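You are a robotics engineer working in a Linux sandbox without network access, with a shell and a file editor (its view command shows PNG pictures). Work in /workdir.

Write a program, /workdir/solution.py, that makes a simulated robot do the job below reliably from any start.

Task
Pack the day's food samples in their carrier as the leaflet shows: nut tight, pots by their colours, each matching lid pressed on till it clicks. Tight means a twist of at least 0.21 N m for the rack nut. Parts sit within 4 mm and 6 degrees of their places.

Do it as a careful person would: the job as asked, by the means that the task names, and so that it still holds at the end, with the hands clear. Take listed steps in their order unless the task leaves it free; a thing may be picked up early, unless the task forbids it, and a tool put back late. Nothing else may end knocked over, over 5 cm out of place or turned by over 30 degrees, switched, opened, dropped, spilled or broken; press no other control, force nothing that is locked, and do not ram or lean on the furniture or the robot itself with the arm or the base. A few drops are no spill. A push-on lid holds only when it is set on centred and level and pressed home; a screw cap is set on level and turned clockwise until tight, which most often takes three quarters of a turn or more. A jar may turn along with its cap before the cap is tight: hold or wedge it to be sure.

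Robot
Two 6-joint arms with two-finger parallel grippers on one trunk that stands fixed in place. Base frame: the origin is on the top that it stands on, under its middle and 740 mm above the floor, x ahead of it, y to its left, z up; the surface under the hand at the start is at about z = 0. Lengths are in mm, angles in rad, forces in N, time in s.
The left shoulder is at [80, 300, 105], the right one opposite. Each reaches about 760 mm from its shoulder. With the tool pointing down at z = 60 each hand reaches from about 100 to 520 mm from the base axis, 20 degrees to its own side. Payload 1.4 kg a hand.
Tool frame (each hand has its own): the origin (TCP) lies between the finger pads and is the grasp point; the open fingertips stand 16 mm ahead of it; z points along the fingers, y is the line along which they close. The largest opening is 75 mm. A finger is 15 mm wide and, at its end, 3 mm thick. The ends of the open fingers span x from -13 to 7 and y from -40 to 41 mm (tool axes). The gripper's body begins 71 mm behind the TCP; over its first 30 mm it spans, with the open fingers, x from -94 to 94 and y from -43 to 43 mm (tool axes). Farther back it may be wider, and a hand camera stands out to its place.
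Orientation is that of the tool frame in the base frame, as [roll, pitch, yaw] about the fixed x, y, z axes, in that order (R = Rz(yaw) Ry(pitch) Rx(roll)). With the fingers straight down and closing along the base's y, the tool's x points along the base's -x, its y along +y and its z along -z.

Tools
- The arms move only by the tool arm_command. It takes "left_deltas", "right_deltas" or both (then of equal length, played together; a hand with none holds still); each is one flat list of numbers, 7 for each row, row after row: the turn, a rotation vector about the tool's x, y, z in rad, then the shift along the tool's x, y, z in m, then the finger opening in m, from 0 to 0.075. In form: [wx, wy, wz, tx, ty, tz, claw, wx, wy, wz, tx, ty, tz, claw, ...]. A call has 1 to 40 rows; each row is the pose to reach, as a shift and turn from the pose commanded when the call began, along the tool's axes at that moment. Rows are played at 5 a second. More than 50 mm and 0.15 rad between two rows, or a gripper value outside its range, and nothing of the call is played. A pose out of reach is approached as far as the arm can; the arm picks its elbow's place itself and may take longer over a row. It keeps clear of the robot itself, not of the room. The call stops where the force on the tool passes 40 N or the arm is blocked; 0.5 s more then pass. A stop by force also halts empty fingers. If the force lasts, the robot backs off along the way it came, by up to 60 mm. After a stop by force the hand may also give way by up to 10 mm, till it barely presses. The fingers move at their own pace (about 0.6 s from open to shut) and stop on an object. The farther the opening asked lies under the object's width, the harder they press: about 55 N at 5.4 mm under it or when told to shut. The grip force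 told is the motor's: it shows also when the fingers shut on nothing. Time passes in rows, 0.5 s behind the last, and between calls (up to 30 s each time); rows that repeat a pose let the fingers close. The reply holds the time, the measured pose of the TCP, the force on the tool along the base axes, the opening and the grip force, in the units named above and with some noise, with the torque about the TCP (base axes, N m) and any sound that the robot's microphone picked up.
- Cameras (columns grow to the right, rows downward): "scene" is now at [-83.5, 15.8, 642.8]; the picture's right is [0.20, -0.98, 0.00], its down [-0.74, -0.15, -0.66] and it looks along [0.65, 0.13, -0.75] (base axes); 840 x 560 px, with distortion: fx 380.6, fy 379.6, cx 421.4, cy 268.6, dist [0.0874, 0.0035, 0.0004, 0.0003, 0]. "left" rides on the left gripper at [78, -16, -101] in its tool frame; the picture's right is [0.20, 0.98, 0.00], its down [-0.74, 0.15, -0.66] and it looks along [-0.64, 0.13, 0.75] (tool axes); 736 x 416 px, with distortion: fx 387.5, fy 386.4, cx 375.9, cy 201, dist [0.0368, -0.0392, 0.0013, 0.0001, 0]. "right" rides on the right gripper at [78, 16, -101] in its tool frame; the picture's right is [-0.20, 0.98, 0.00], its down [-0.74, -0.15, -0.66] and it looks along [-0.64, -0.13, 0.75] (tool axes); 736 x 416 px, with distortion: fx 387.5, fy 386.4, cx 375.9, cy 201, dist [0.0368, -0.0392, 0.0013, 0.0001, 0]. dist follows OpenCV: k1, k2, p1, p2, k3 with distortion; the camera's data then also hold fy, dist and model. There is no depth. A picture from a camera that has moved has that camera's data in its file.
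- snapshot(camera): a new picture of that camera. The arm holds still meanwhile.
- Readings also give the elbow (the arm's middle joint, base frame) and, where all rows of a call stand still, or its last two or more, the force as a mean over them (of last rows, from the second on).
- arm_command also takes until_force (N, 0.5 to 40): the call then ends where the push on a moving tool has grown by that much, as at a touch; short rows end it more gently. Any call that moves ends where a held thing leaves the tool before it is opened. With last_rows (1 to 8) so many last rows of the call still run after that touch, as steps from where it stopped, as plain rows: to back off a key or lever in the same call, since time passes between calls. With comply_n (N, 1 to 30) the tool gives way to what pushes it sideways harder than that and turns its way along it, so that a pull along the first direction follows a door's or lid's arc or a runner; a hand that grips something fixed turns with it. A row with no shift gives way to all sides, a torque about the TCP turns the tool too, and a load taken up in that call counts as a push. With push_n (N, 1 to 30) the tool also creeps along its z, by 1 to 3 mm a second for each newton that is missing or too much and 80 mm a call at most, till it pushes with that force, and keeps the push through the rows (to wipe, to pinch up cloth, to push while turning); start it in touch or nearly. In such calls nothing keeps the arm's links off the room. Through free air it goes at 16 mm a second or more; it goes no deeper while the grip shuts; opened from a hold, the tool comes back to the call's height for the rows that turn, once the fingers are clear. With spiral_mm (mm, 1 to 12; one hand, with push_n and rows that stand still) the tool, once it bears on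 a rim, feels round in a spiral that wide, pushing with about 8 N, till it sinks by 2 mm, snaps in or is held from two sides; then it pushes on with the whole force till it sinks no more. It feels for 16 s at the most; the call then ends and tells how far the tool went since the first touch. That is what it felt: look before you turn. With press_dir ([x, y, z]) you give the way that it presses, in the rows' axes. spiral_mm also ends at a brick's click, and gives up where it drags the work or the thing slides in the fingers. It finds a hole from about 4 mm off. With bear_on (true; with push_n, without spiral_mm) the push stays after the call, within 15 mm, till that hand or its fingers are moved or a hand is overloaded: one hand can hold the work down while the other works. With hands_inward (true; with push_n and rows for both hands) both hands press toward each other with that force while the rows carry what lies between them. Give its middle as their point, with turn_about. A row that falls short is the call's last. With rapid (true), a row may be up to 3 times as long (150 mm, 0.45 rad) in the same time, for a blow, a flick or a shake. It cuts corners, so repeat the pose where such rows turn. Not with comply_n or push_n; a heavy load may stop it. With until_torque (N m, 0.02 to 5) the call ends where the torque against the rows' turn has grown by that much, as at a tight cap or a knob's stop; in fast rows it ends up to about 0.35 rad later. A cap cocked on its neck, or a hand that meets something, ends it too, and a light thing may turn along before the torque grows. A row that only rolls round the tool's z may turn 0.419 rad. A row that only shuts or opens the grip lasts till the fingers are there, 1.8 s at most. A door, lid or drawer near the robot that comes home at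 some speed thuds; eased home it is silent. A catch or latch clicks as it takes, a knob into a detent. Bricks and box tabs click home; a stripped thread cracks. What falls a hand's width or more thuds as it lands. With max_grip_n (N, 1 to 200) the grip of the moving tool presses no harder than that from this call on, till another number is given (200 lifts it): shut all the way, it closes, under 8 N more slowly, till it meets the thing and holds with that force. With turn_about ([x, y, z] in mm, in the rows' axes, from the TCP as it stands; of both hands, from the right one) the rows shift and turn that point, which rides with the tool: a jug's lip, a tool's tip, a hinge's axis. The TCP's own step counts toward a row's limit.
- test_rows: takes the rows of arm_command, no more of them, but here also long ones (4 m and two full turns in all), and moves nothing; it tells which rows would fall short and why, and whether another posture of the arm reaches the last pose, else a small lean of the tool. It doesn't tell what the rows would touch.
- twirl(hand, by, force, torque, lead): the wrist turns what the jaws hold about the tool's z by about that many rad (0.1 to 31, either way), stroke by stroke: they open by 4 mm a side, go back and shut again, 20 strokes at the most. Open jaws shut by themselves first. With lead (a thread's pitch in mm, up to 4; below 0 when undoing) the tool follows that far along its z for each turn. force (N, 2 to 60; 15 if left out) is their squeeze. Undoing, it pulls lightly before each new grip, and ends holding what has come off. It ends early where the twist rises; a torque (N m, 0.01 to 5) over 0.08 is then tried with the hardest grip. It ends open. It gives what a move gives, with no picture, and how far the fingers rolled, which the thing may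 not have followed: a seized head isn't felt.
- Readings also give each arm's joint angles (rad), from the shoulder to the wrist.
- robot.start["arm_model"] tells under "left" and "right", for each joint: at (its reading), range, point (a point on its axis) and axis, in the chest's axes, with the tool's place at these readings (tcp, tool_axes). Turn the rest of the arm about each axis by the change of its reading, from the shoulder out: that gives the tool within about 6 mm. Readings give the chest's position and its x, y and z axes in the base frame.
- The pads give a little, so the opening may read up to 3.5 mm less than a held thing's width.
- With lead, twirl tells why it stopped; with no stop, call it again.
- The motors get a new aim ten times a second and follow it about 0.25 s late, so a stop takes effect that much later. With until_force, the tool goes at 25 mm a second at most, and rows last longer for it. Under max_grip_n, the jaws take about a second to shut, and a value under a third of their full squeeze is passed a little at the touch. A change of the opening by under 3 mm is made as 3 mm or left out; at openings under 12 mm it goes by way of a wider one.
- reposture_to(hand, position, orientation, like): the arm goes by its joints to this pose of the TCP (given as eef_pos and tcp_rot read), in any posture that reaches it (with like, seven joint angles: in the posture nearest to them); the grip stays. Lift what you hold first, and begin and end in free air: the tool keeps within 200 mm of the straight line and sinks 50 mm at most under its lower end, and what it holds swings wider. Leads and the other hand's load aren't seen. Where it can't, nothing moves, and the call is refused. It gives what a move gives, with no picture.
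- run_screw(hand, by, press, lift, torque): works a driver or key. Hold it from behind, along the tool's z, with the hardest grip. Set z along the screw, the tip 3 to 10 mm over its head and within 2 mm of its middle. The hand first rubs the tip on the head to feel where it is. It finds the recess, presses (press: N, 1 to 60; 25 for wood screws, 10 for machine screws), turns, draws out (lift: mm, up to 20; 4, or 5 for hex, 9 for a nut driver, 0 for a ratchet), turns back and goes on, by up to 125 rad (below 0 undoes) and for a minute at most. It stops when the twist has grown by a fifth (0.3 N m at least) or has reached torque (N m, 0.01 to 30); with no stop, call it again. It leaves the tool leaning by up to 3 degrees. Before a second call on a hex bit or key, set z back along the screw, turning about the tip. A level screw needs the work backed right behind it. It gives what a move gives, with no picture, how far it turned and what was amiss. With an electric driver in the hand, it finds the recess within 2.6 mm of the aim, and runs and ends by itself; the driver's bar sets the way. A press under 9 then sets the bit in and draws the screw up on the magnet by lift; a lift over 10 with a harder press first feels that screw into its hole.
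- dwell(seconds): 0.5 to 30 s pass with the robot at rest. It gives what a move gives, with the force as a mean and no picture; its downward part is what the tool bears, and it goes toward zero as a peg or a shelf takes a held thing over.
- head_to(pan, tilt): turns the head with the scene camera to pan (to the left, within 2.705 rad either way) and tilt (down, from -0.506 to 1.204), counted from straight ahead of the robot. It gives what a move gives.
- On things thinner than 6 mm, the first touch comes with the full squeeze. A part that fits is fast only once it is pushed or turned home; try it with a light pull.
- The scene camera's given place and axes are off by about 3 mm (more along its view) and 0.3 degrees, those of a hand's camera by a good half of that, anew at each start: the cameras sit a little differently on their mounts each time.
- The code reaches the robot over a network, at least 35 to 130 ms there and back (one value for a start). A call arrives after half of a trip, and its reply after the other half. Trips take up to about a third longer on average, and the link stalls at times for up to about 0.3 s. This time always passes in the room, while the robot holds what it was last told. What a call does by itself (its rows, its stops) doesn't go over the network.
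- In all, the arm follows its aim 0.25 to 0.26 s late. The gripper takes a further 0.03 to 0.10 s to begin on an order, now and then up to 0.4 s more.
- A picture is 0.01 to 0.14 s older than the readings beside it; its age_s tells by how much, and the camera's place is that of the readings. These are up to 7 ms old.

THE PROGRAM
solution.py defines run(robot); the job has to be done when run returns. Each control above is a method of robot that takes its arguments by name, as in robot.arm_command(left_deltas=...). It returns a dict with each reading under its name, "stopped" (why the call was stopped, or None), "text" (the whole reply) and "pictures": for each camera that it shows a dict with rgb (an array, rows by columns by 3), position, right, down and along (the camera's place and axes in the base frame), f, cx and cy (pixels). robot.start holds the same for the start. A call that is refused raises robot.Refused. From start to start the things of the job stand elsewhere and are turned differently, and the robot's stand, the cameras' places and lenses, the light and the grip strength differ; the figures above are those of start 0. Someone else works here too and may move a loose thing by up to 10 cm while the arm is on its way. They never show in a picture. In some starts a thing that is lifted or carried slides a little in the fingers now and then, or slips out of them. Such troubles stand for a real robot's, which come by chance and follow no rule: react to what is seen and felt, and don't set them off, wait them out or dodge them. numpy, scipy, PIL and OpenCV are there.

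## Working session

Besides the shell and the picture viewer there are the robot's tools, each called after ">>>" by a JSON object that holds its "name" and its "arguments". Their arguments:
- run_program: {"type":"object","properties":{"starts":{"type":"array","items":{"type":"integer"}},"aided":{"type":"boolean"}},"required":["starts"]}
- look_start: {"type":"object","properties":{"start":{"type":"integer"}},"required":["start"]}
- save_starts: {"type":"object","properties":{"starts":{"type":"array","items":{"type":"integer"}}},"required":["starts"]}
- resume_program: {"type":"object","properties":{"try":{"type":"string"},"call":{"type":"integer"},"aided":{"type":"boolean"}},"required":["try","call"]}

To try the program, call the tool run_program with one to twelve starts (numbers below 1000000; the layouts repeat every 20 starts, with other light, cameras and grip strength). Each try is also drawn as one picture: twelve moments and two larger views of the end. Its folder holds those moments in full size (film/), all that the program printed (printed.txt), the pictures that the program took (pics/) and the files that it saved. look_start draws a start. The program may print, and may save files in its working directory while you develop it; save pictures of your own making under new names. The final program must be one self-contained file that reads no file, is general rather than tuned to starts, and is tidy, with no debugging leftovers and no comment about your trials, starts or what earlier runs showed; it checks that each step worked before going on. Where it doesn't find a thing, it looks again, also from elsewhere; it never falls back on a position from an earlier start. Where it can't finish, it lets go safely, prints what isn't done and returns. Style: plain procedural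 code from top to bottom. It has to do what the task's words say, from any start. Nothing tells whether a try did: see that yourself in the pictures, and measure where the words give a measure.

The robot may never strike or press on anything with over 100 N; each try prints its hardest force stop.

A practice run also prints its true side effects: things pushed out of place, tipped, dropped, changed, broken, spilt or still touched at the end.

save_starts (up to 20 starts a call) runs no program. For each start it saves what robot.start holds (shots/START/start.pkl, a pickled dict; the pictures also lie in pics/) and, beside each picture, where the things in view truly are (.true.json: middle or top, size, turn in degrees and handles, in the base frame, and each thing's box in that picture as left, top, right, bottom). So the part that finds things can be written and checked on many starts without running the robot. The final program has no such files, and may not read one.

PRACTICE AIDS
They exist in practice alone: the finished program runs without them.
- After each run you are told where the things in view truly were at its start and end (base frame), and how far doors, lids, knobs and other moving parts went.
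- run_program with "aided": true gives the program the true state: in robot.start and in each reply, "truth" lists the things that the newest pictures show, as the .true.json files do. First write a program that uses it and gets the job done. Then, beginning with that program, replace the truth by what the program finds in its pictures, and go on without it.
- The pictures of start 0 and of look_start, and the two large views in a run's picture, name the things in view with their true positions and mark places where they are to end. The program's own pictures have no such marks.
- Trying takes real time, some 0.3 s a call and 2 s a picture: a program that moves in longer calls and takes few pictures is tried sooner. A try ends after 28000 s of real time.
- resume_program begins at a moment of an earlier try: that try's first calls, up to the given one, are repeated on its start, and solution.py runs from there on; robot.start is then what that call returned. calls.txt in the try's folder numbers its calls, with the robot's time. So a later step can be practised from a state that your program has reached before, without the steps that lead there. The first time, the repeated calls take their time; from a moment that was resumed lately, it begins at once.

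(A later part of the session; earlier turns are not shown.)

```bash
cd /workdir && cat src/f_plan.py src/g_find.py
```

```text
# --------------------------------------------------------------------------------------- planning

# How each kind is held.  tips: the fingertips' height over its foot; pad: how far behind the tips it is gripped;
# entry: how high over its seat it may first touch; give: how far it may be tipped there; sway: and on the way.
HOLDS = {
    'pack': Record(width=50.0, top=22, tips=8.5, pad=7.5, opening=68, squeeze=50, entry=40, give=8 * DEG, sway=30 * DEG),
    'rack': Record(width=21.8, top=41, tips=9.5, pad=14.5, opening=46, squeeze=60, entry=55, give=0, sway=20 * DEG),
    'nut': Record(width=27.5, top=14, tips=2.0, pad=6.0, opening=42, squeeze=40, entry=7, give=0, sway=30 * DEG),
    'pot': Record(width=45.5, top=66, tips=35.5, pad=14.5, opening=62, squeeze=25, entry=23, give=4 * DEG, sway=12 * DEG),
    'lid': Record(width=50.1, top=12, tips=1.5, pad=5.5, opening=64, squeeze=30, entry=7, give=0, sway=30 * DEG),
}
# The table as a map of heights: its corner, the size of a cell, and the margins kept round things, with the cost of each.
MAP_CORNER, MAP_CELL, MAP_SHAPE = np.array([-200, -760]), 2, (480, 760)
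MARGINS, MARGIN_COSTS = (2, 5, 8, 12), np.array([10, 3, 1, .3])
GOOD_COST, HOPELESS_COST = 6, 45


def map_cells(points):
    return np.clip(np.rint((points[..., :2] - MAP_CORNER) / MAP_CELL), 0, np.subtract(MAP_SHAPE, 1)).astype(np.int32)


def paint(heights, corners, height):
    cv2.fillConvexPoly(heights, cv2.convexHull(np.ascontiguousarray(map_cells(corners)[:, ::-1])), float(height))


def map_surroundings():
    """Heights to keep above outside the job's own things: baskets beside them, the leaflet behind them."""
    corners = np.vstack([apply(T, part.corners) for T, solids in bodies() for part in solids])
    outside = np.ones(MAP_SHAPE, np.uint8)
    paint(outside, np.vstack([corners] + [arm.foot[:3, 3] for arm in world.arms]), 0)
    beside = np.clip(4 * (MAP_CELL * cv2.distanceTransform(outside, cv2.DIST_L2, 3) - 12), 0, 105)
    behind = 6 * (MAP_CORNER[0] + MAP_CELL * np.arange(MAP_SHAPE[0]) - corners[:, 0].max() - 15)
    return np.float32(np.maximum(beside, behind[:, None]))


def other_arm(arm):
    return world.right if arm is world.left else world.left


def terrain(arm, skip=()):
    """Maps of the heights for a hand to keep above: one for each margin round things and robot, and the surroundings."""
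    posts = [(np.eye(4), [drum(55, 0, 700)]), (other_arm(arm).foot, [drum(110, 0, 450)]),
             (arm.foot, [drum(62, 0, 125), drum(46, 0, 165)])]
    heights = np.zeros(MAP_SHAPE, np.float32)
    parts = [apply(T, part.corners) for T, solids in bodies(skip) + posts for part in solids]
    for corners in sorted(parts, key=lambda corners: corners[:, 2].max()):
        paint(heights, corners, corners[:, 2].max())
    disks = [cv2.getStructuringElement(cv2.MORPH_ELLIPSE, (2 * round(margin / MAP_CELL) + 1,) * 2) for margin in MARGINS]
    maps = [cv2.dilate(heights, disk) + .3 * margin for disk, margin in zip(disks, MARGINS)]
    return np.dstack(maps + [world.surroundings])


def hand_points(opening, thing=None, T=None):
    """Points all over the hand, and over a thing that it holds at T, in the tool's frame."""
    finger = FINGER_SKIN + (0, opening / 2, 0)
    load = [apply(T, skin(SOLIDS[thing.kind]))] if thing else []
    return np.vstack([finger, finger * (1, -1, 1), HAND_SKIN[HAND_SKIN[:, 2] > -136]] + load)


def intrusion(maps, poses, points):
    """How far points, at each of several poses, reach down into each map."""
    points = apply(poses, points)
    cells = map_cells(points)
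    return (maps[cells[..., 0], cells[..., 1]] - np.float32(points[..., 2:])).max(1)


def arc(arm, start, goal, tuck):
    """Tool poses from start to goal round the arm's foot, drawn in by tuck, turning the way that the wrist can."""
    (a0, r0), (a1, r1) = bearing(arm, start[:3, 3]), bearing(arm, goal[:3, 3])
    turn = a1 - a0 + wrap(heading_of(goal) - a1) - wrap(heading_of(start) - a0)
    rest = twist_of(inv(start) @ pose(turn=-turn * UP) @ goal)[3:]
    count = (abs(a1 - a0) * max(r0, r1) + abs(r1 - r0) + 2 * abs(tuck)) / 20 + (abs(turn) + norm(rest)) / .15
    share = np.linspace(0, 1, int(count) + 2)
    eased = (1 - np.cos(np.pi * share)) / 2
    reach = np.maximum(r0 + share * (r1 - r0) - tuck * np.sin(np.pi * share), min(r0, r1, 200))
    poses = pose(turn=np.outer(eased * turn, UP)) @ pose_of((0, 0, 0), start[:3, :3]) @ pose(turn=np.outer(eased, rest))
    poses[:, :3, 3] = arm.foot[:3, 3] + reach[:, None] * spoke(a0 + eased * (a1 - a0))
    poses[:, 2, 3] = start[2, 3] + share * (goal[2, 3] - start[2, 3])
    return poses


def route(arm, start, goal, points, maps):
    """The tool's way from start to goal: straight up, across above all that is near, straight down."""
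    ways = []
    for tuck in (0, 45, 90):
        across = level = arc(arm, start, goal, tuck)
        for _ in range(3):
            heights = across[:, 2, 3] + np.maximum(intrusion(maps, across, points)[:, -2:].max(1) + 10, 0)
            heights = np.minimum(np.maximum.accumulate(np.r_[heights[1:], 0]).clip(heights[0]),
                                 np.maximum.accumulate(np.r_[0, heights[:-1]][::-1])[::-1].clip(heights[-1]))
            across, tips = within_reach(arm, raised(level, heights - level[:, 2, 3]))
        up, down = (np.arange(0, height - end[2, 3], 12) for height, end in ((heights[0], start), (heights[-1], goal)))
        poses = np.concatenate([raised(start, up[1:]), across, raised(goal, down[::-1])])
        ways.append(Record(poses=poses, tip=tips.max(), cost=3 * tips.max() + heights.max() / 100 + tuck / 200))
    return min(ways, key=lambda way: way.cost)


def travel(arm, goal):
    """Take the hand, and what it holds, to a pose or as near to it as the joints allow."""
    points = hand_points(max(arm.opening, arm.width), arm.held, arm.held and arm.held.T)
    goal = within_reach(arm, goal[None])[0][0]
    drive(arm, joint_path(arm, route(arm, where(arm), goal, points, terrain(arm, [arm.held])).poses))
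    if not arm.tracked:
        take_command(arm, arm.command)


def grasps(thing):
    """The ways to hold a thing, as poses of the tool in its frame, each with its cost; the best come first."""
    hold = HOLDS[thing.kind]
    shifts = np.arange(-54, 55, 6) if thing.kind == 'pack' else [0]
    headings = np.arange(0, 180, 15) * DEG if thing.kind == 'rack' else [0]
    ways = []
    for lean, shift, heading in itertools.product(np.arange(-30, 41, 5) * DEG, shifts, headings):
        height = hold.tips + hold.pad * np.cos(lean) + 5.4 * abs(np.sin(lean))
        grasp = tool_pose((shift, 0, height), heading, lean) @ pose((0, 0, hold.pad - 16.5))
        ways.append((grasp, 3 * abs(lean) + abs(shift) / 60 + max(abs(shift) - 36, 0) / 8))
    return sorted(ways, key=lambda way: way[1])


def seat_on(parent, T):
    """A place for a thing: the pose T on another thing, or in the room."""
    return Record(parent=parent, T=T)


def place_of(seat):
    return where(seat.parent) @ seat.T


def turned(thing, place, grasp):
    """The tool's poses that hold a thing at a place, turned every way in which the thing is the same."""
    return place @ pose(turn=np.outer(np.arange(0, 2 * np.pi - .01, SYMMETRY.get(thing.kind, 15 * DEG)), UP)) @ grasp


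def tool_for(thing, place, grasp, heading):
    """The one of those poses that comes nearest to a heading."""
    turn = heading - heading_of(place @ grasp)
    if thing.kind in SYMMETRY:
        turn -= wrap(turn, SYMMETRY[thing.kind])
    return place @ pose(turn=turn * UP) @ grasp


def pose_costs(arm, poses, clear, give, points, maps):
    """How poorly each tool pose suits the joints and the room, on the way down to it from the height clear."""
    tips = [within_reach(arm, raised(poses, height))[1] for height in (0, clear, clear + RUN_UP)]
    q = np.nan_to_num(readings_for(arm, raised(poses, clear)))
    costs = np.where(tips[1] > give, np.inf, 30 * tips[0] + 15 * tips[1] + 8 * tips[2])
    costs += 6 * np.clip(.2 - slack(arm, q), 0, .2) + .3 * np.abs(q[:, 5]) + 3 * np.maximum(.3 - q[:, 2], 0)
    costs += max(bearing(arm, poses[0, :3, 3])[1] - 440, 0) / 60
    some = np.isfinite(costs)
    depths = intrusion(maps, poses[some], points)
    costs[some] += (depths[:, :-1] > 0) @ MARGIN_COSTS + np.maximum(depths[:, [0, -1]], 0) @ (3, .06)
    return costs


def choose_plan(thing, seats, unrest=0.0):
    """The best arm, grasp and headings to take a thing to one of several seats; None if there is none.

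    Unrest shuffles the costs by so much, so that a plan that has failed gives way to others.
    """
    hold, plans = HOLDS[thing.kind], []
    maps = {arm.name: terrain(arm, [thing]) for arm in world.arms}
    for (grasp, cost), arm, opening in itertools.product(grasps(thing), world.arms, (hold.opening, hold.width + 7)):
        cost += .25 * (hold.opening - opening)
        if cost > min([plan.cost for plan in plans], default=np.inf) + 1 or bearing(arm, where(thing)[:3, 3])[1] > 620:
            continue
        points, picks = hand_points(opening), turned(thing, where(thing), grasp)
        pick_costs = pose_costs(arm, picks, hold.top - hold.tips + 6, 12 * DEG, points, maps[arm.name])
        pick_costs += unrest * world.random.random(len(picks))
        for seat in seats if pick_costs.min() < HOPELESS_COST else ():
            puts = turned(thing, place_of(seat), grasp)
            put_costs = pose_costs(arm, puts, hold.entry + 5, hold.give, points, maps[arm.name])
            put_costs += unrest * world.random.random(len(puts))
            plans += [Record(thing=thing, arm=arm, grasp=grasp, opening=opening, seat=seat, pick=picks[a], put=puts[b],
                             cost=cost + pick_costs[a] + put_costs[b])
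                      for a in np.argsort(pick_costs)[:2] for b in np.argsort(put_costs)[:2]]
    for plan in sorted(plans, key=lambda plan: plan.cost)[:20]:
        if plan.cost < HOPELESS_COST:
            points = hand_points(hold.width, thing, inv(plan.grasp))
            plan.way = route(plan.arm, plan.pick, raised(plan.put, hold.entry + 5), points, maps[plan.arm.name])
            if plan.way.tip <= hold.sway:
                return plan
    return None


# ---------------------------------------------------------------------------------------- finding

def park(arm):
    """Swing an arm aside, out of the head's view and the other arm's way."""
    goal = tool_pose(arm.foot[:3, 3] + 270 * spoke(arm.side) + 190 * UP, arm.side, .25)
    if norm(where(arm)[:3, 3] - goal[:3, 3]) > 60:
        travel(arm, goal)


def look_at(arm, point, turn=0.0):
    """A picture of a point with a hand's camera, from a safe height and a place clear of the surroundings."""
    direction, distance = bearing(arm, point)
    backs = np.minimum(np.arange(100, 281, 30), distance - 200)
    leans = np.maximum((backs - 100) / 300, -.3) + max(distance - 400, 0) / 500
    goals = tool_pose((*point[:2], 170) - np.outer(backs, spoke(direction + turn)), direction + turn, leans)
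    depths = intrusion(terrain(arm, [arm.held]), goals, hand_points(arm.opening))[:, -2:].max(1)
    travel(arm, goals[np.maximum(depths, -10).argmin()])
    return look(arm.camera)


def survey():
    """Raise the hands, find all things from the head, and learn each arm's errors from a few views of them."""
    for arm in world.arms:
        take_command(arm, joints_for(arm, tool_pose((270, 0, 190), 0, .25)))
        drive(arm, [arm.command + (arm.side, 0, 0, 0, 0, 0)])
    for _ in range(2):
        view = look(world.scene)
        for thing in world.things[:-1]:
            if not thing.found:
                search(view, thing)
        if all(thing.found for thing in world.things[:-1]):
            break
    groups = ([*world.packs, world.rack], [*world.pots.values(), *world.lids.values(), world.nut], [world.carrier])
    places = [[where(thing)[:3, 3] for thing in group if thing.found] for group in groups]
    if not all(places):
        raise Setback('the parts are not in sight')
    middles = [np.mean(some, 0) for some in places]
    search(view, world.tray, middles[1], 70)
    world.surroundings = map_surroundings()
    for arm in world.arms:
        goods, carrier = min(middles[:2], key=lambda middle: bearing(arm, middle)[1]), middles[2]
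        for point, turn in ((carrier, 0), (goods, .6), (goods, -.6), (carrier, .6), (carrier, -.6)):
            look_at(arm, point, turn)
        park(arm)
    for thing in world.things[:-1]:
        if not thing.found:
            find(thing)
    world.surroundings = map_surroundings()


def find(thing):
    """Look for a thing that has been lost: from the head, and then all over the table with the hands' cameras."""
    for arm in world.arms:
        park(arm)
    if search(look(world.scene), thing):
        return
    last = where(thing)[:3, 3]
    points = [np.array([x, y, 0.0]) for x in (190, 380) for y in (-300, -100, 100, 300)]
    for point in [last] * int(last[0] > 90) + sorted(points, key=lambda point: norm(point - last)):
        arm = min(world.arms, key=lambda arm: bearing(arm, point)[1])
        park(other_arm(arm))
        if any(search(look_at(arm, point, turn), thing) for turn in (.4, -.4)):
            return
    thing.not_at = []
    raise Setback(f'the {thing.name} is nowhere to be seen')


def lose(thing, why):
    """Give up on where a thing is, so that it is looked for anew."""
    attach(thing, None)
    thing.found = False
    raise Setback(why)


def check_on(camera, thing):
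    """Look whether a thing is still where it was taken to be."""
    before = where(thing)[:3, 3]
    view = look(camera)
    if view.shows[thing.name] is False and not search(view, thing, before, 130):
        thing.not_at.append(before)
        lose(thing, f'the {thing.name} has gone')
    if norm(where(thing)[:3, 3] - before) > 12:
        raise Setback(f'the {thing.name} has moved')


def see_where_it_stays(arm, thing):
    """Find a thing again that has just been let go, from other sides if need be."""
    if look(arm.camera).shows[thing.name]:
        return
    for turn in (0, .7, -.7):
        if look_at(arm, where(thing)[:3, 3], turn).shows[thing.name]:
            return
        loosen(thing, spread(4, 5))
    lose(thing, f'the {thing.name} did not stay')
```

```bash
cd /workdir && cat src/h_job.py; cat dev/wrap.py dev/common.py dev/mk.sh dev/p.sh dev/v.py dev/t7.py; ls
```

```text
# --------------------------------------------------------------------------------------- handling

def pick_up(plan):
    """Grip a thing as planned."""
    arm, thing, hold = plan.arm, plan.thing, HOLDS[plan.thing.kind]
    clear = hold.top - hold.tips + 8

    def aim():
        return tool_for(thing, where(thing), plan.grasp, heading_of(plan.pick))

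    def check():
        check_on(arm.camera, thing)

    park(other_arm(arm))
    arm.opening = plan.opening
    travel(arm, raised(aim(), clear + RUN_UP))
    check()
    rehearse(arm, aim, clear, clear, 4, check)
    rehearse(arm, aim, clear, 0, 2, check)
    set_fingers(arm, 0, hold.squeeze)
    if not -5 < arm.width - hold.width < 2.5:
        loosen(thing, spread(5, 3))
        raise Setback(f'the fingers missed the {thing.name}')
    plan.origin = seat_on(None, where(thing))
    attach(thing, arm)
    loosen(thing, spread(1.5, 1))
    arm.held, arm.plan, thing.not_at = thing, plan, []


def check_hold(arm):
    """Feel whether the fingers still hold their thing."""
    thing = arm.held
    if arm.width < HOLDS[thing.kind].width / 3:
        arm.held = None
        lose(thing, f'the {thing.name} slipped out')


def carry_over(arm, seat, heading):
    """Bring the held thing over a seat, and rehearse the way down; returns the tool's pose at the seat."""
    thing, entry = arm.held, HOLDS[arm.held.kind].entry

    def aim():
        return tool_for(thing, place_of(seat), inv(thing.T), heading)

    def check():
        check_hold(arm)
        loosen(thing, spread(.3, .2))
        look(arm.camera)

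    travel(arm, raised(aim(), entry + 5 + RUN_UP))
    check()
    rehearse(arm, aim, entry + 12, entry + 12, 6, check)
    rehearse(arm, aim, entry + 5, entry + 5, 1.2, check)
    return aim()


def lower_in(arm, T):
    """Lower the tool to T, never far beyond where it has got to; returns the height that is left."""
    left, before = where(arm)[2, 3] - T[2, 3], np.inf
    while 1.5 < left < before - 2:
        drive(arm, joint_path(arm, raised(T, np.linspace(left, max(left - 12, -2.5), 4)[1:])))
        left, before = where(arm)[2, 3] - T[2, 3], left
    return left


def jiggle(arm, T, radius):
    """Circle and twist a little while bearing lightly on what is in the way, so that the held thing drops in."""
    angles = np.linspace(0, 2 * np.pi, 13)
    sizes = np.minimum(np.minimum(angles, angles[::-1]), 1)
    twists = np.sin(2 * angles) * (.7 * DEG * radius if arm.held.kind in SYMMETRY else 0)
    poses = pose(turn=np.outer(twists, UP)) @ pose_of((0, 0, 0), T[:3, :3])
    poses[:, :3, 3] = (*T[:2, 3], where(arm)[2, 3] - 5) + radius * sizes[:, None] * spoke(angles)
    drive(arm, joint_path(arm, poses))


def set_down(arm, seat, heading):
    """Set the held thing on a seat; tells whether it went all the way."""
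    entry = HOLDS[arm.held.kind].entry
    T = carry_over(arm, seat, heading)
    come_down(arm, T, entry + 5, max(entry - 10, -2))
    left = lower_in(arm, T)
    for radius in (2, 4):
        if left > 2.5:
            jiggle(arm, T, radius)
            left = lower_in(arm, T)
    check_hold(arm)
    return left < 2.5


def press_home(arm):
    """Press the held lid on, ever harder, till it is heard to click."""
    lid, q, point = arm.held, arm.q.copy(), where(arm.held)[:3, 3]
    for force in range(12, 37, 4):
        reply = press(arm, q, point, force)
        lid.clicked = world.snaps > arm.plan.snaps
        if lid.clicked or reply[arm.name + '_force'][2] > 30:
            break
    press(arm, q, point, 0)
    return lid.clicked


def let_go(arm, parent):
    """Open the fingers, rise clear of the thing and see where it stays."""
    thing, hold = arm.held, HOLDS[arm.held.kind]
    play(arm, [arm.q + arm.trim])
    set_fingers(arm, arm.plan.opening)
    attach(thing, parent)
    loosen(thing, spread(1.5, 1))
    arm.held = None
    shift_up(arm, hold.top - hold.tips + 25)
    see_where_it_stays(arm, thing)


def move(plan):
    """Take a thing to its seat as planned."""
    arm, thing = plan.arm, plan.thing
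    pick_up(plan)
    plan.snaps, on_pot = world.snaps, thing.kind == 'lid' and plan.seat.parent is not None
    for _ in range(3):
        if set_down(arm, plan.seat, heading_of(plan.put)) and (not on_pot or press_home(arm)):
            let_go(arm, plan.seat.parent)
            world.vacated.append(Record(kind=thing.kind, seat=plan.origin))
            return
    raise Setback(f'the {thing.name} will not go home')


def put_back(arm):
    """Set the held thing down where it was taken from."""
    set_down(arm, arm.plan.origin, heading_of(arm.plan.pick))
    let_go(arm, None)


def back_off():
    """After a setback: let go of what is only touched, and raise the hands that are low."""
    for arm in world.arms:
        try:
            if arm.held:
                check_hold(arm)
        except Setback as setback:
            print(setback)
        try:
            if not arm.held and arm.opening == 0:
                set_fingers(arm, min(max(arm.width + 14, 42), 75))
            if where(arm)[2, 3] < 140:
                shift_up(arm, min(140 - where(arm)[2, 3], 50))
        except Setback as setback:
            print(setback)


# ---------------------------------------------------------------------------------------- the nut

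TIGHT = .21  # N m
THREAD_PITCH = 1.25
# Where the tool grips the nut, at any height of it on the thread.
NUT_GRIP = 103 * UP


def plan_strokes():
    """The arm, the lean and the row of headings that give the longest easy stroke round the stud."""
    stud, ways = apply(where(world.carrier), [NUT_GRIP])[0], []
    for arm, lean in itertools.product(world.arms, np.arange(0, 26, 5) * DEG):
        direction, distance = bearing(arm, stud)
        headings = direction + np.arange(102, -103, -6) * DEG
        poses = tool_pose(stud, headings, lean)
        fits = slack(arm, readings_for(arm, raised(poses, 6))) > .08
        fits &= intrusion(terrain(arm, [world.nut]), poses, hand_points(HOLDS['nut'].opening))[:, -1] < 0
        for good, run in itertools.groupby(range(len(fits)), fits.__getitem__):
            run = list(run)
            ways += [(len(run) - 40 * lean - distance / 50, arm, lean, headings[run])] * bool(good and len(run) > 5)
    if not ways:
        raise Setback('the nut is out of reach')
    return max(ways, key=lambda way: way[0])[1:]


def tighten():
    """Turn the nut down, stroke by stroke, till it resists with well over the twist that counts as tight."""
    nut, hold = world.nut, HOLDS['nut']
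    arm, lean, headings = plan_strokes()

    def aim(heading=headings[0]):
        return tool_pose(apply(where(world.carrier), [NUT_GRIP])[0], heading, lean)

    def check():
        look(arm.camera)

    park(other_arm(arm))
    arm.opening = hold.opening
    travel(arm, raised(aim(), 32 + RUN_UP))
    check()
    rehearse(arm, aim, 32, 32, 3, check)
    come_down(arm, aim(), 32, 0)
    twists = [.06] * 3
    for _ in range(int(9 * 2 * np.pi / np.ptp(headings)) + 1):
        set_fingers(arm, 0, 45)
        if not -4 < arm.width - hold.width < 2.5:
            raise Setback('the fingers missed the nut')
        parts = 1 if nut.T[2, 3] > TUBE_TOP + 1.6 else len(headings) // 3
        for part in np.array_split(headings[1:], parts):
            twists.append(drive(arm, joint_path(arm, aim(part)))[arm.name + '_ft_torque'][2])
            twist = min(twists[-2:]) - np.median(twists[:-2][:12])
            if twist > TIGHT + .08:
                break
        play(arm, [arm.q + arm.trim])
        set_fingers(arm, hold.opening)
        nut.T[2, 3] = max(nut.T[2, 3] - THREAD_PITCH * (headings[0] - part[-1]) / (2 * np.pi), TUBE_TOP)
        loosen(nut, spread((0, 0, .3), 0))
        loosen(world.carrier, spread((1, 1, 0), (0, 0, 1)))
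        if twist > TIGHT + .08:
            shift_up(arm, 40)
            check()
            nut.tight = nut.T[2, 3] < TUBE_TOP + 2.5
            return
        drive(arm, joint_path(arm, aim(headings[::-1])))
        check()
    raise Setback('the nut keeps turning')


# ---------------------------------------------------------------------------------------- the job

def sits(thing, seat):
    """Whether a thing is on a seat, well within the 4 mm and 6 degrees that are allowed."""
    T = inv(seat.T) @ relate(thing, seat.parent)[0]
    turn = wrap(yaw_of(T), SYMMETRY[thing.kind]) if thing.kind in SYMMETRY else 0
    return (thing.found and thing.parent is seat.parent and (thing.kind != 'lid' or thing.clicked)
            and norm(T[:2, 3]) < 3.5 and T[2, 3] < 3.5 and np.hypot(tilt_of(T), turn) < 5 * DEG)


def still_open(pairs):
    """The pairs of a thing and a seat for it of which neither is done with."""
    done = [(thing, seat) for thing, seat in pairs if sits(thing, seat)]
    return [(thing, seat) for thing, seat in pairs if not any(thing is a or seat is b for a, b in done)]


def next_plan(pairs, unrest):
    """The first good plan for one of the pairs; else one that sets a thing where it is easier to take; else any."""
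    plans = []
    for thing, seat in pairs:
        plans += filter(None, [choose_plan(thing, [seat], unrest)])
        if plans and plans[-1].cost < GOOD_COST + unrest:
            return plans[-1]
    for thing, seat in pairs:
        others = [where(other)[:3, 3] for other in world.things[1:-1] if other.found]
        for spot in (spot.seat for spot in world.vacated if spot.kind == thing.kind):
            if spot.T[2, 3] < 15 and norm(others - spot.T[:3, 3], axis=1).min() > 2 * HALF_WIDTH[thing.kind] + 5:
                first = choose_plan(thing, [spot], unrest)
                before, thing.T = thing.T, inv(where(thing.parent)) @ spot.T
                second = first and choose_plan(thing, [seat], unrest)
                thing.T = before
                if second:
                    first.cost += second.cost + 2
                    plans.append(first)
    if not plans:
        raise Setback(f'there is no way to bring the {pairs[0][0].name} to its place')
    return min(plans, key=lambda plan: plan.cost)


def stow(pairs):
    """Do one step of the leaflet, given the pairs of a thing and a seat that it may take; tells whether it is done."""
    setbacks = 0
    for _ in range(6 + 3 * len(pairs)):
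        try:
            for arm in world.arms:
                if arm.held:
                    put_back(arm)
            if not still_open(pairs):
                break
            for thing in [world.carrier] + [thing for thing, _ in still_open(pairs)]:
                if not thing.found:
                    find(thing)
            move(next_plan(still_open(pairs), min(.7 * max(setbacks - 1, 0), 3)))
            setbacks = 0
        except Setback as setback:
            print(setback)
            setbacks += 1
            back_off()
    return not still_open(pairs)


def far_first(pairs, arm):
    """Far seats come first, so that the hand needn't reach over what it has set down."""
    return sorted(pairs, key=lambda pair: -bearing(arm, place_of(pair[1])[:3, 3])[1])


def screw_on():
    """Set the nut on the stud and tighten it; tells whether it is tight."""
    for _ in range(4):
        if world.nut.tight or not stow([(world.nut, seat_on(world.carrier, pose(THREAD_START * UP)))]):
            break
        try:
            tighten()
        except Setback as setback:
            print(setback)
            back_off()
    return world.nut.tight


def pack_carrier():
    """Follow the leaflet; returns the names of the steps that are not done."""
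    carrier = world.carrier
    pockets = [seat_on(carrier, pose((0, y, FLOOR_TOP))) for y in (-POCKET_Y, POCKET_Y)]
    packs = far_first([(pack, pocket) for pocket in pockets for pack in world.packs], world.left)
    rack = [(world.rack, seat_on(carrier, pose(WALL_TOP * UP)))]
    pots = far_first([(world.pots[colour], seat_on(carrier, pose((a * HOLE_X, b * HOLE_Y, PACK_TOP))))
                      for colour, (a, b) in CORNERS.items()], world.right)
    lids = [(world.lids[pot.colour], seat_on(pot, pose(LID_REST * UP))) for pot, _ in pots]
    steps = [('the cold packs', packs), ('the rack', rack), ('the nut', None), ('the pots', pots), ('the lids', lids)]
    for number, (_, pairs) in enumerate(steps):
        if not (stow(pairs) if pairs else screw_on()):
            return [name for name, _ in steps[number:]]
    for arm in world.arms:
        park(arm)
    shows = look(world.scene).shows
    return [name for name, pairs in steps[3:] if still_open(pairs) or any(shows[thing.name] is False for thing, _ in pairs)]


def run(robot):
    set_up(robot)
    try:
        survey()
        undone = pack_carrier()
    except (Setback, robot.Refused) as setback:
        undone = [f'the job ({setback})']
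    for arm in world.arms:
        try:
            if arm.held:
                put_back(arm)
            park(arm)
        except (Setback, robot.Refused) as setback:
            undone.append(f'clearing the {arm.name} hand ({setback})')
    print('Not done: ' + ', '.join(undone) if undone else 'The carrier is packed.')


# ======================= DEV ONLY =======================
import pickle as _pk, time as _tm, traceback as _tb, os as _os
np.set_printoptions(precision=2, suppress=True, linewidth=220)
_print=print
def print(*a,**k):
    k.pop('file',None)
    with open('dev.txt','a') as f: _print(*a,file=f,**k)
def _err(): print(_tb.format_exc());_print(_tb.format_exc()[-700:])
_FOOD={'lentil':'red','omelette':'blue','salad':'green','custard':'yellow'}
class _Proxy:
    def __init__(s, robot, n=0): s.r=robot; s.start=robot.start; s.Refused=robot.Refused; s.n=n; s.truth=robot.start.get('truth'); s.clock=0; s.log=[]
    def __getattr__(s, name):
        def call(**k):
            r=getattr(s.r,name)(**k); s.n+=1; s.clock=r.get('clock',s.clock)
            if r.get('truth'): s.truth=r['truth']
            s.log.append((s.n,name,k,{a:b for a,b in r.items() if a not in('pictures',)}))
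            extra=[l for l in r['text'].split('\n') if l.strip() and not any(l.startswith(p) for p in('clock','left_','right_','chest','head pan','left joints allow','right joints allow'))]
            if name!='snapshot' and (extra or r.get('stopped')): print('   [%d %s t=%.0f]'%(s.n,name,s.clock),r.get('stopped'),'|',' / '.join(extra)[:400])
            return r
        return call
def _state():
    return _pk.dumps({k:v for k,v in vars(world).items() if k!='robot'})
def checkpoint(tag=''):
    open('state_%03d.pkl'%world.robot.n,'wb').write(_state()); print('== checkpoint',world.robot.n,tag,'t=%.0f'%world.robot.clock,'cpu %.0f'%_tm.process_time())
_follow,_look,_develop=follow,look,develop
_fits=[]
_match=match
def match(view,thing,T,cov):
    f=_match(view,thing,T,cov); _fits.append(f); return f
def follow(view,thing):
    _fits.clear(); T0=relate(thing,view.camera)[0]; r=_follow(view,thing)
    if r is not None:
        f=max([f for f in _fits if f] or [None],key=lambda f:f.merit if f else 0); d=twist_of(inv(T0)@relate(thing,view.camera)[0])
        view.note=getattr(view,'note',[])+['%s%s %.2f/%.1f %.1f,%.1f'%('' if r else '!!',''.join(w[0] if i<len(thing.name.split())-1 else w for i,w in enumerate(thing.name.split())),f.merit if f else 0,f.share if f else 0,norm(d[:3]),norm(d[3:5 if thing.kind in('pot','lid','nut') else 6])/DEG)]
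    return r
def develop(camera,picture):
    _pk.dump((_state(),camera.name,{k:v for k,v in picture.items() if k!='rgb'}),open('look_%03d.pkl'%world.robot.n,'wb'))
    return _develop(camera,picture)
def look(camera):
    v=_look(camera); print('  look %d %s:'%(world.robot.n,camera.name),' | '.join(getattr(v,'note',[]))); return v
def truth_of(thing):
    best=None
    for t in world.robot.truth or []:
        n=t['name'];nm={'sample carrier':'carrier','pot rack':'rack','rack nut':'nut','cold pack':'cold pack'}.get(n)
        if n.endswith('sample pot'): nm=_FOOD[n.split()[0]]+' pot'
        if n.endswith('pot lid'): nm=n.split()[0]+' lid'
        if nm and thing.name.startswith(nm) and (best is None or norm(t['centre'][:2]-where(thing)[:2,3])<norm(best['centre'][:2]-where(thing)[:2,3])): best=t
    return best and {k:best[k] for k in('centre','yaw','tilt','foot_top_z')}
def resume_from(robot,path):
    vars(world).clear(); vars(world).update(_pk.load(open(path,'rb'))); world.robot=robot; robot.n=int(path[-7:-4])
def finish(robot):
    _pk.dump(robot.log,open('log.pkl','wb')); print('END calls',robot.n,'t',robot.clock,'cpu %.0f'%_tm.process_time())
_rehearse,_come_down,_lower_in,_move,_stow,_tighten,_survey,_set_down,_let_go,_find,_jiggle,_press,_run,_pick_up,_search=rehearse,come_down,lower_in,move,stow,tighten,survey,set_down,let_go,find,jiggle,press,run,pick_up,search
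def rehearse(arm,aim,clear,last,tol,check):
    def chk():
        T=raised(aim(),last);a=where(arm)[:3,3]-T[:3,3];check();T=raised(aim(),last);d=bearing(arm,T[:3,3])[0]
        R=np.array([spoke(d),spoke(d+np.pi/2),UP]);print('    rehearse at %.0f: track'%last,(R@a).round(1),'miss',(R@(where(arm)[:3,3]-T[:3,3])).round(1),'rot',(twist_of(where(arm)@inv(T))[3:]/DEG).round(1),'trim',(arm.trim*1e3).round())
    _rehearse(arm,aim,clear,last,tol,chk)
def show(p):
    a=p.arm;f=lambda T:'r%3.0f h%4.0f'%(bearing(a,T[:3,3])[1],wrap(heading_of(T)-bearing(a,T[:3,3])[0])/DEG)
    print('PLAN',p.thing.name,a.name,'open',p.opening,'lean %2.0f shift %2.0f'%(np.arcsin(p.grasp[2,0])/-DEG,p.grasp[0,3]),'pick',f(p.pick),'put',f(p.put),'cost %.1f tip %.0f top %.0f'%(p.cost,p.way.tip/DEG,p.way.poses[:,2,3].max()),'' if p.seat.parent is not None else 'RELAY')
def tline(th):
    t=truth_of(th);return '%s: true %s z%s yaw %s tilt %s'%(th.name,t['centre'][:2],t['foot_top_z'],t['yaw'],t['tilt']) if t else th.name+': no truth'
def tr(*ths):
    for th in ths: print('   ',tline(th),'est',(where(th)[:3,3]).round(1),'yaw %.1f'%(yaw_of(where(th))/DEG))
def ft(arm,r): print('   F',r[arm.name+'_force'],'M',r[arm.name+'_ft_torque'],'w',r[arm.name+'_width'],'ff',r[arm.name+'_finger_force'],'tcp',where(arm)[:3,3].round(1))
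def move(p): checkpoint('plan');show(p);_move(p)
def pick_up(p): _pick_up(p);print('  gripped',p.arm.width);checkpoint('gripped')
def lower_in(arm,T):
    left=_lower_in(arm,T);print('  lower_in left %.1f'%left,'off',(where(arm)[:3,3]-T[:3,3]).round(1));return left
def set_down(arm,seat,heading):
    ok=_set_down(arm,seat,heading)
    if not ok: print('STUCK',arm.held.name);tr(arm.held);checkpoint('stuck')
    return ok
def jiggle(arm,T,radius): print('JIGGLE',arm.held.name,radius);checkpoint('jiggle');_jiggle(arm,T,radius)
def press(arm,q,point,force):
    r=_press(arm,q,point,force);print('  press',force,r[arm.name+'_force'],((arm.q-q)*1e3).round());return r
def let_go(arm,parent):
    th=arm.held;seat=arm.plan.seat;_let_go(arm,parent);T=inv(seat.T)@relate(th,seat.parent)[0]
    print('  placed',T[:3,3].round(1),'tilt %.1f'%(tilt_of(T)/DEG),'SITS' if sits(th,seat) else 'NOT SEATED',tline(th))
def find(th): print('FIND',th.name);checkpoint('find');_find(th);tr(th)
def search(view,th,*a):
    _fits.clear();r=_search(view,th,*a);print('  look search',view.camera.name,th.name,r,sorted(['%.2f/%.1f'%(f.merit,f.share) for f in _fits if f])[::-1][:3]);return r
_drive=drive
def tighten():
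    global drive
    checkpoint('tighten');a,l,h=plan_strokes();print('TIGHTEN',a.name,round(l/DEG),round(np.ptp(h)/DEG));tw=[]
    def drive(arm,w):
        r=_drive(arm,w)
        if arm.opening==0: tw.append(r[arm.name+'_ft_torque'][2])
        return r
    try: _tighten()
    finally: drive=_drive;print('  twists',tw,'z %.1f'%world.nut.T[2,3],world.nut.tight);tr(world.nut,world.carrier)
def survey():
    _survey();checkpoint('surveyed')
    for th in world.things:
        t=truth_of(th)
        if not th.found or t and norm(where(th)[:2,3]-t['centre'][:2])>8: print('SURVEY',th.name,th.found,where(th)[:3,3],t)
def run(robot):
    robot=_Proxy(robot)
    try: _run(robot)
    except Exception: _err()
    finish(robot)
def resumed(robot,path,then=None):
    global set_up,survey
    set_up=lambda r:resume_from(r,path);survey=then or (lambda:None)
    robot=_Proxy(robot)
    try: _run(robot)
    except Exception: _err()
    finish(robot)
#!/bin/bash
cd /workdir && dev/build.sh && cat core.py dev/wrap.py dev/common.py $1 > solution.py && python3 -c "import solution"
#!/bin/bash
# short view of a run's printout:  p.sh NNN[_startK] [grep -v pattern] [width]
for f in /workdir/runs/$1*/dev.txt; do echo "#### $(basename $(dirname $f))"
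sed -e 's/np.float64//g' -e 's/\([0-9]\.[0-9][0-9]\)[0-9]*/\1/g' -e "s/'centre': //g; s/'foot_top_z': //g; s/  */ /g; s/\.0\([], ]\)/\1/g" $f | grep -v -E "${2:-^ look|^== |rehearse|^ press|gripped|lower_in}" | cut -c1-${3:-220}; done
"""v.py RUN call call ... : replay the look of these calls offline and draw the outlines -> v/m.png"""
import sys,glob; sys.path.insert(0,'/workdir/dev'); sys.path.insert(0,'/workdir')
from t1 import *
from PIL import Image
def rundir(run): return glob.glob('/workdir/runs/%s*'%run)[0]
def load_look(run,n):
    d=rundir(run);looks=sorted(glob.glob(d+'/look_*.pkl'),key=lambda f:int(f.split('_')[-1][:-4]));pics=sorted(glob.glob(d+'/pics/*.png'),key=lambda f:int(f.split('/')[-1].split('_')[0]))
    f=pics[len(pics)-len(looks)+looks.index(d+'/look_%03d.pkl'%n)]
    st,cam,pic=pickle.load(open(d+'/look_%03d.pkl'%n,'rb'));assert cam in f,f
    vars(world).clear();vars(world).update(pickle.loads(st));pic['rgb']=np.array(Image.open(f).convert('RGB'))
    world.robot=Record(snapshot=lambda camera:{'pictures':{cam:pic}})
    return world.scene if cam=='scene' else getattr(world,cam).camera
def sheet(ims,cols=2,out='/workdir/v/m.png'):
    h=max(i.shape[0] for i in ims);w=max(i.shape[1] for i in ims);W=np.zeros((h*((len(ims)+cols-1)//cols),w*min(cols,len(ims)),3),np.uint8)
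    for k,i in enumerate(ims): W[k//cols*h:k//cols*h+i.shape[0],k%cols*w:k%cols*w+i.shape[1]]=i
    cv2.imwrite(out,W[...,::-1])
if __name__=='__main__':
    ims=[];crop=None;args=sys.argv[2:]
    if args[0].startswith('c'): crop=list(map(int,args[0][1:].split(',')));args=args[1:]
    for n in map(int,args):
        v=look(load_look(sys.argv[1],n));print(n,{k:x for k,x in v.shows.items() if x is not None});im=overlay(v,2)
        im=im[2*crop[1]:2*crop[3],2*crop[0]:2*crop[2]].copy() if crop else cv2.resize(im,None,fx=.5,fy=.5,interpolation=cv2.INTER_AREA)
        cv2.putText(im,str(n),(4,16),0,.5,(255,0,255),1);ims.append(im)
    sheet(ims,3 if crop else 2)
import sys; sys.path.insert(0,'dev')
from t1 import *
import layouts
def load(k):
    s=pickle.load(open(f'shots/{k}/start.pkl','rb'));set_up(Record(start=s));L=layouts.things(k)
    for th,T in truth_list(L): th.T=T;th.found=True
    for x in L:
        if x['name']=='sample pot tray': world.tray.T=pose((*x['centre'][:2],0),UP*x['yaw']*DEG);world.tray.found=True
    world.surroundings=map_surroundings()
def show(th,p,t0):
    if p is None: print('  ',th.name,'NO PLAN %.1f'%(time.time()-t0));return
    a=p.arm;f=lambda T:'r%3.0f h%4.0f'%(bearing(a,T[:3,3])[1],wrap(heading_of(T)-bearing(a,T[:3,3])[0])/DEG)
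    print('  ',th.name.ljust(12),a.name.ljust(5),'lean %2.0f shift %2.0f'%(np.arcsin(p.grasp[2,0])/-DEG,p.grasp[0,3]),'pick',f(p.pick),'put',f(p.put),'cost %.1f tip %.0f top %.0f  %.1fs'%(p.cost,p.way.tip/DEG,p.way.poses[:,2,3].max(),time.time()-t0))
def job(k,verbose=True):
    C=where(world.carrier)
    far=lambda a,s:-bearing(a,(C@s)[:3,3])[1]
    steps=[(p,s) for p,s in zip(world.packs[::-1],sorted([pose((0,y,10)) for y in(-40,40)],key=lambda s:far(world.left,s)))]+[(world.rack,pose((0,0,50))),(world.nut,pose((0,0,98.5)))]
    cs=sorted(CORNERS,key=lambda c:far(world.right,pose((CORNERS[c][0]*HOLE_X,CORNERS[c][1]*HOLE_Y,0))))
    steps+=[(world.pots[c],pose((CORNERS[c][0]*HOLE_X,CORNERS[c][1]*HOLE_Y,32))) for c in cs]+[(world.lids[c],pose((CORNERS[c][0]*HOLE_X,CORNERS[c][1]*HOLE_Y,92))) for c in cs]
    for th,seat in steps:
        if th.found:
            t0=time.time();p=choose_plan(th,[seat_on(world.carrier,seat)]);show(th,p,t0)
        th.T=C@seat@pose((0,0,-7.5*(th.kind=='nut')));th.found=True
        if th.kind=='nut':
            for arm in world.arms:
                s=''
                for lean in (0,5,10,15,20):
                    c=C[:3,3]+UP*106;hs=np.arange(114,-115,-6)*DEG;ok=slack(arm,readings_for(arm,tool_pose(c,bearing(arm,c)[0]+hs,lean*DEG)))>.08
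                    s+=' %d:%d'%(lean,6*max(map(len,''.join('x' if o else ' ' for o in ok).split()),default=0))
                print('   strokes',arm.name,'r%.0f'%bearing(arm,c)[1],s)
if __name__=='__main__':
  for k in map(int,sys.argv[1:]):
    load(k);print(k);job(k)
core.py
dev
pics
runs
shots
solution.py
src
start0
v
```

```bash
cd /workdir && ls runs | tail -5; ls runs/021*19* | head -30; dev/p.sh 021_start19 'zzzz' 200 | head -50; cat dev/t1.py | head -50
```

```text
018_start0
019_start0
020_start19
021_start19
021_start2
calls.txt
dev.txt
film
film.png
log.pkl
look_005.pkl
look_008.pkl
look_010.pkl
look_012.pkl
pics
printed.txt
solution.py
#### 021_start19
 look 5 scene: 
 look search scene carrier True ['0.82/1.0', '0.52/1.0', '0.22/0.7']
 look search scene rack True ['0.99/1.0', '0.98/1.0', '0.47/1.0']
 look search scene cold pack 1 True ['0.85/1.0', '0.76/1.0', '0.65/1.0']
 look search scene cold pack 2 True ['0.81/1.0', '0.67/1.0', '0.64/1.0']
 look search scene red pot True ['0.94/1.0', '0.37/1.0', '0.28/1.0']
 look search scene blue pot True ['0.69/1.0', '0.47/1.0', '0.32/1.0']
 look search scene green pot True ['0.91/1.0', '0.33/0.5', '0.31/0.8']
 look search scene yellow pot True ['0.69/0.5', '0.63/0.8', '0.39/0.3']
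 look search scene red lid True ['0.98/1.0', '0.98/1.0', '0.49/1.0']
 look search scene blue lid True ['1.00/1.0', '1.00/1.0', '1.00/1.0']
 look search scene green lid True ['1.00/0.9', '1.00/0.9', '1.00/0.9']
 look search scene yellow lid True ['0.88/0.5', '0.70/0.5']
 look search scene nut True ['0.95/1.0', '0.61/1.0', '0.45/1.0']
 look search scene pot tray True ['1.00/0.8', '0.65/0.7', '0.62/0.8']
 look 8 left: fingers 0.97/1 3.2,0.1 | carrier 0.89/0.7 23,4.8 | gpot 0.73/0.5 0.5,0.1 | blid 1.00/1 0.4,0.1 | glid 1.00/0.7 0.1,0 | nut 0.98/0.8 0.1,0 | ptray 0.84/0.7 0.3,0.1
 look 10 left: fingers 0.97/1 0.1,0 | rack 0.99/0.9 7.1,0.4 | cp1 1.00/0.6 1.3,0.3
 look 12 left: fingers 0.97/1 0,0 | carrier 0.99/0.3 2.3,0.3 | rack 0.99/0.9 0.6,0 | cp1 1.00/0.5 0.2,0.1
Not done: the job (out of reach)
END calls 14 t 60.8 cpu 20
import sys; sys.path.insert(0,'.')
from core import *
import core,pickle,json,time
np.set_printoptions(precision=2,suppress=True,linewidth=200)
FOOD={'lentil':'red','omelette':'blue','salad':'green','custard':'yellow'}
def truth_list(things):
    out=[];k=0
    for t in things:
        n=t['name'];th=None
        if n=='sample carrier': th=world.carrier
        elif n=='cold pack': th=world.packs[k];k+=1
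        elif n=='pot rack': th=world.rack
        elif n=='rack nut': th=world.nut
        elif n.endswith('sample pot'): th=world.pots[FOOD[n.split()[0]]]
        elif n.endswith('pot lid'): th=world.lids[n.split()[0]]
        if th: out.append((th,pose((*t['centre'][:2],t['foot_top_z'][0]),(0,0,t['yaw']*DEG))))
    return out
def overlay(view,s=2,arms=False):
    im=cv2.resize(view.lens['rgb'],None,fx=s,fy=s,interpolation=cv2.INTER_CUBIC)
    def dot(q,c,r=18): cv2.circle(im,tuple(int(round(v)) for v in np.clip((q+.5)*s-.5,-9999,9999)*16),r,c,-1,cv2.LINE_AA,4)
    for th in world.things:
        if not th.found: continue
        T=relate(th,view.camera)[0];E,_=visible_outline(view,th,T)
        if len(E):
            u,n=project_edges(view,T,E);m,ex=nearest_edges(view,u,n,E[:,9],2)
            for q,ok in zip(u,ex&(abs(m)<.9)): dot(q,(0,255,0) if ok else (255,0,255))
    if arms:
        C=where(view.camera);g=np.mgrid[4:im.shape[1]//s:6,4:im.shape[0]//s:6].reshape(2,-1).T.astype(float);L=view.lens
        xy=cv2.undistortPoints(g[:,None],np.array([[L['f'],0,L['cx']],[0,L['fy'],L['cy']],[0,0,1]]),L['dist'])[:,0]
        for q in g[hidden(apply(C,np.c_[xy,np.ones(len(g))]*1500),C[:3,3],view.arms,2.5)]: dot(q,(255,0,0),14)
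    return im
if __name__=='__main__':
  for k in map(int,sys.argv[1:]):
    s=pickle.load(open(f'shots/{k}/start.pkl','rb'));set_up(Record(start=s))
    if k==0: print(world.left.links,world.left.limits.T,world.left.q,world.right.limits.T,world.right.q,twist_of(inv(world.left.foot@chain(world.left,world.left.q)[6])@read_pose(s,'left')))
    for th,T in truth_list(json.load(open(f'shots/{k}/pics/000_scene.true.json'))['things']):
        th.T=T;th.found=True;loosen(th,spread((.5,.5,.3),(.2,.2,.5)))
    ims=[]
    for cam in (world.scene,world.left.camera,world.right.camera):
        v=develop(cam,s['pictures'][cam.name])
        for th in world.things:
            t0=time.time();T,H=relate(th,cam);m=match(v,th,T,H@world.cov@H.T)
            if m is None: continue
            print(k,cam.name,th.name.ljust(12),'share %.2f n %d hits %.2f col %.2f t %.2f'%(m.share,m.count,m.hits,m.coloured,time.time()-t0),twist_of(inv(T)@m.T)/spread(1,1))
            if m.merit>.55 and m.share>.3: correct(th,cam,m.T,m.information,m.pull)
        cv2.imwrite(f'v/o_{cam.name}.png',overlay(v,2,True)[...,::-1])
```

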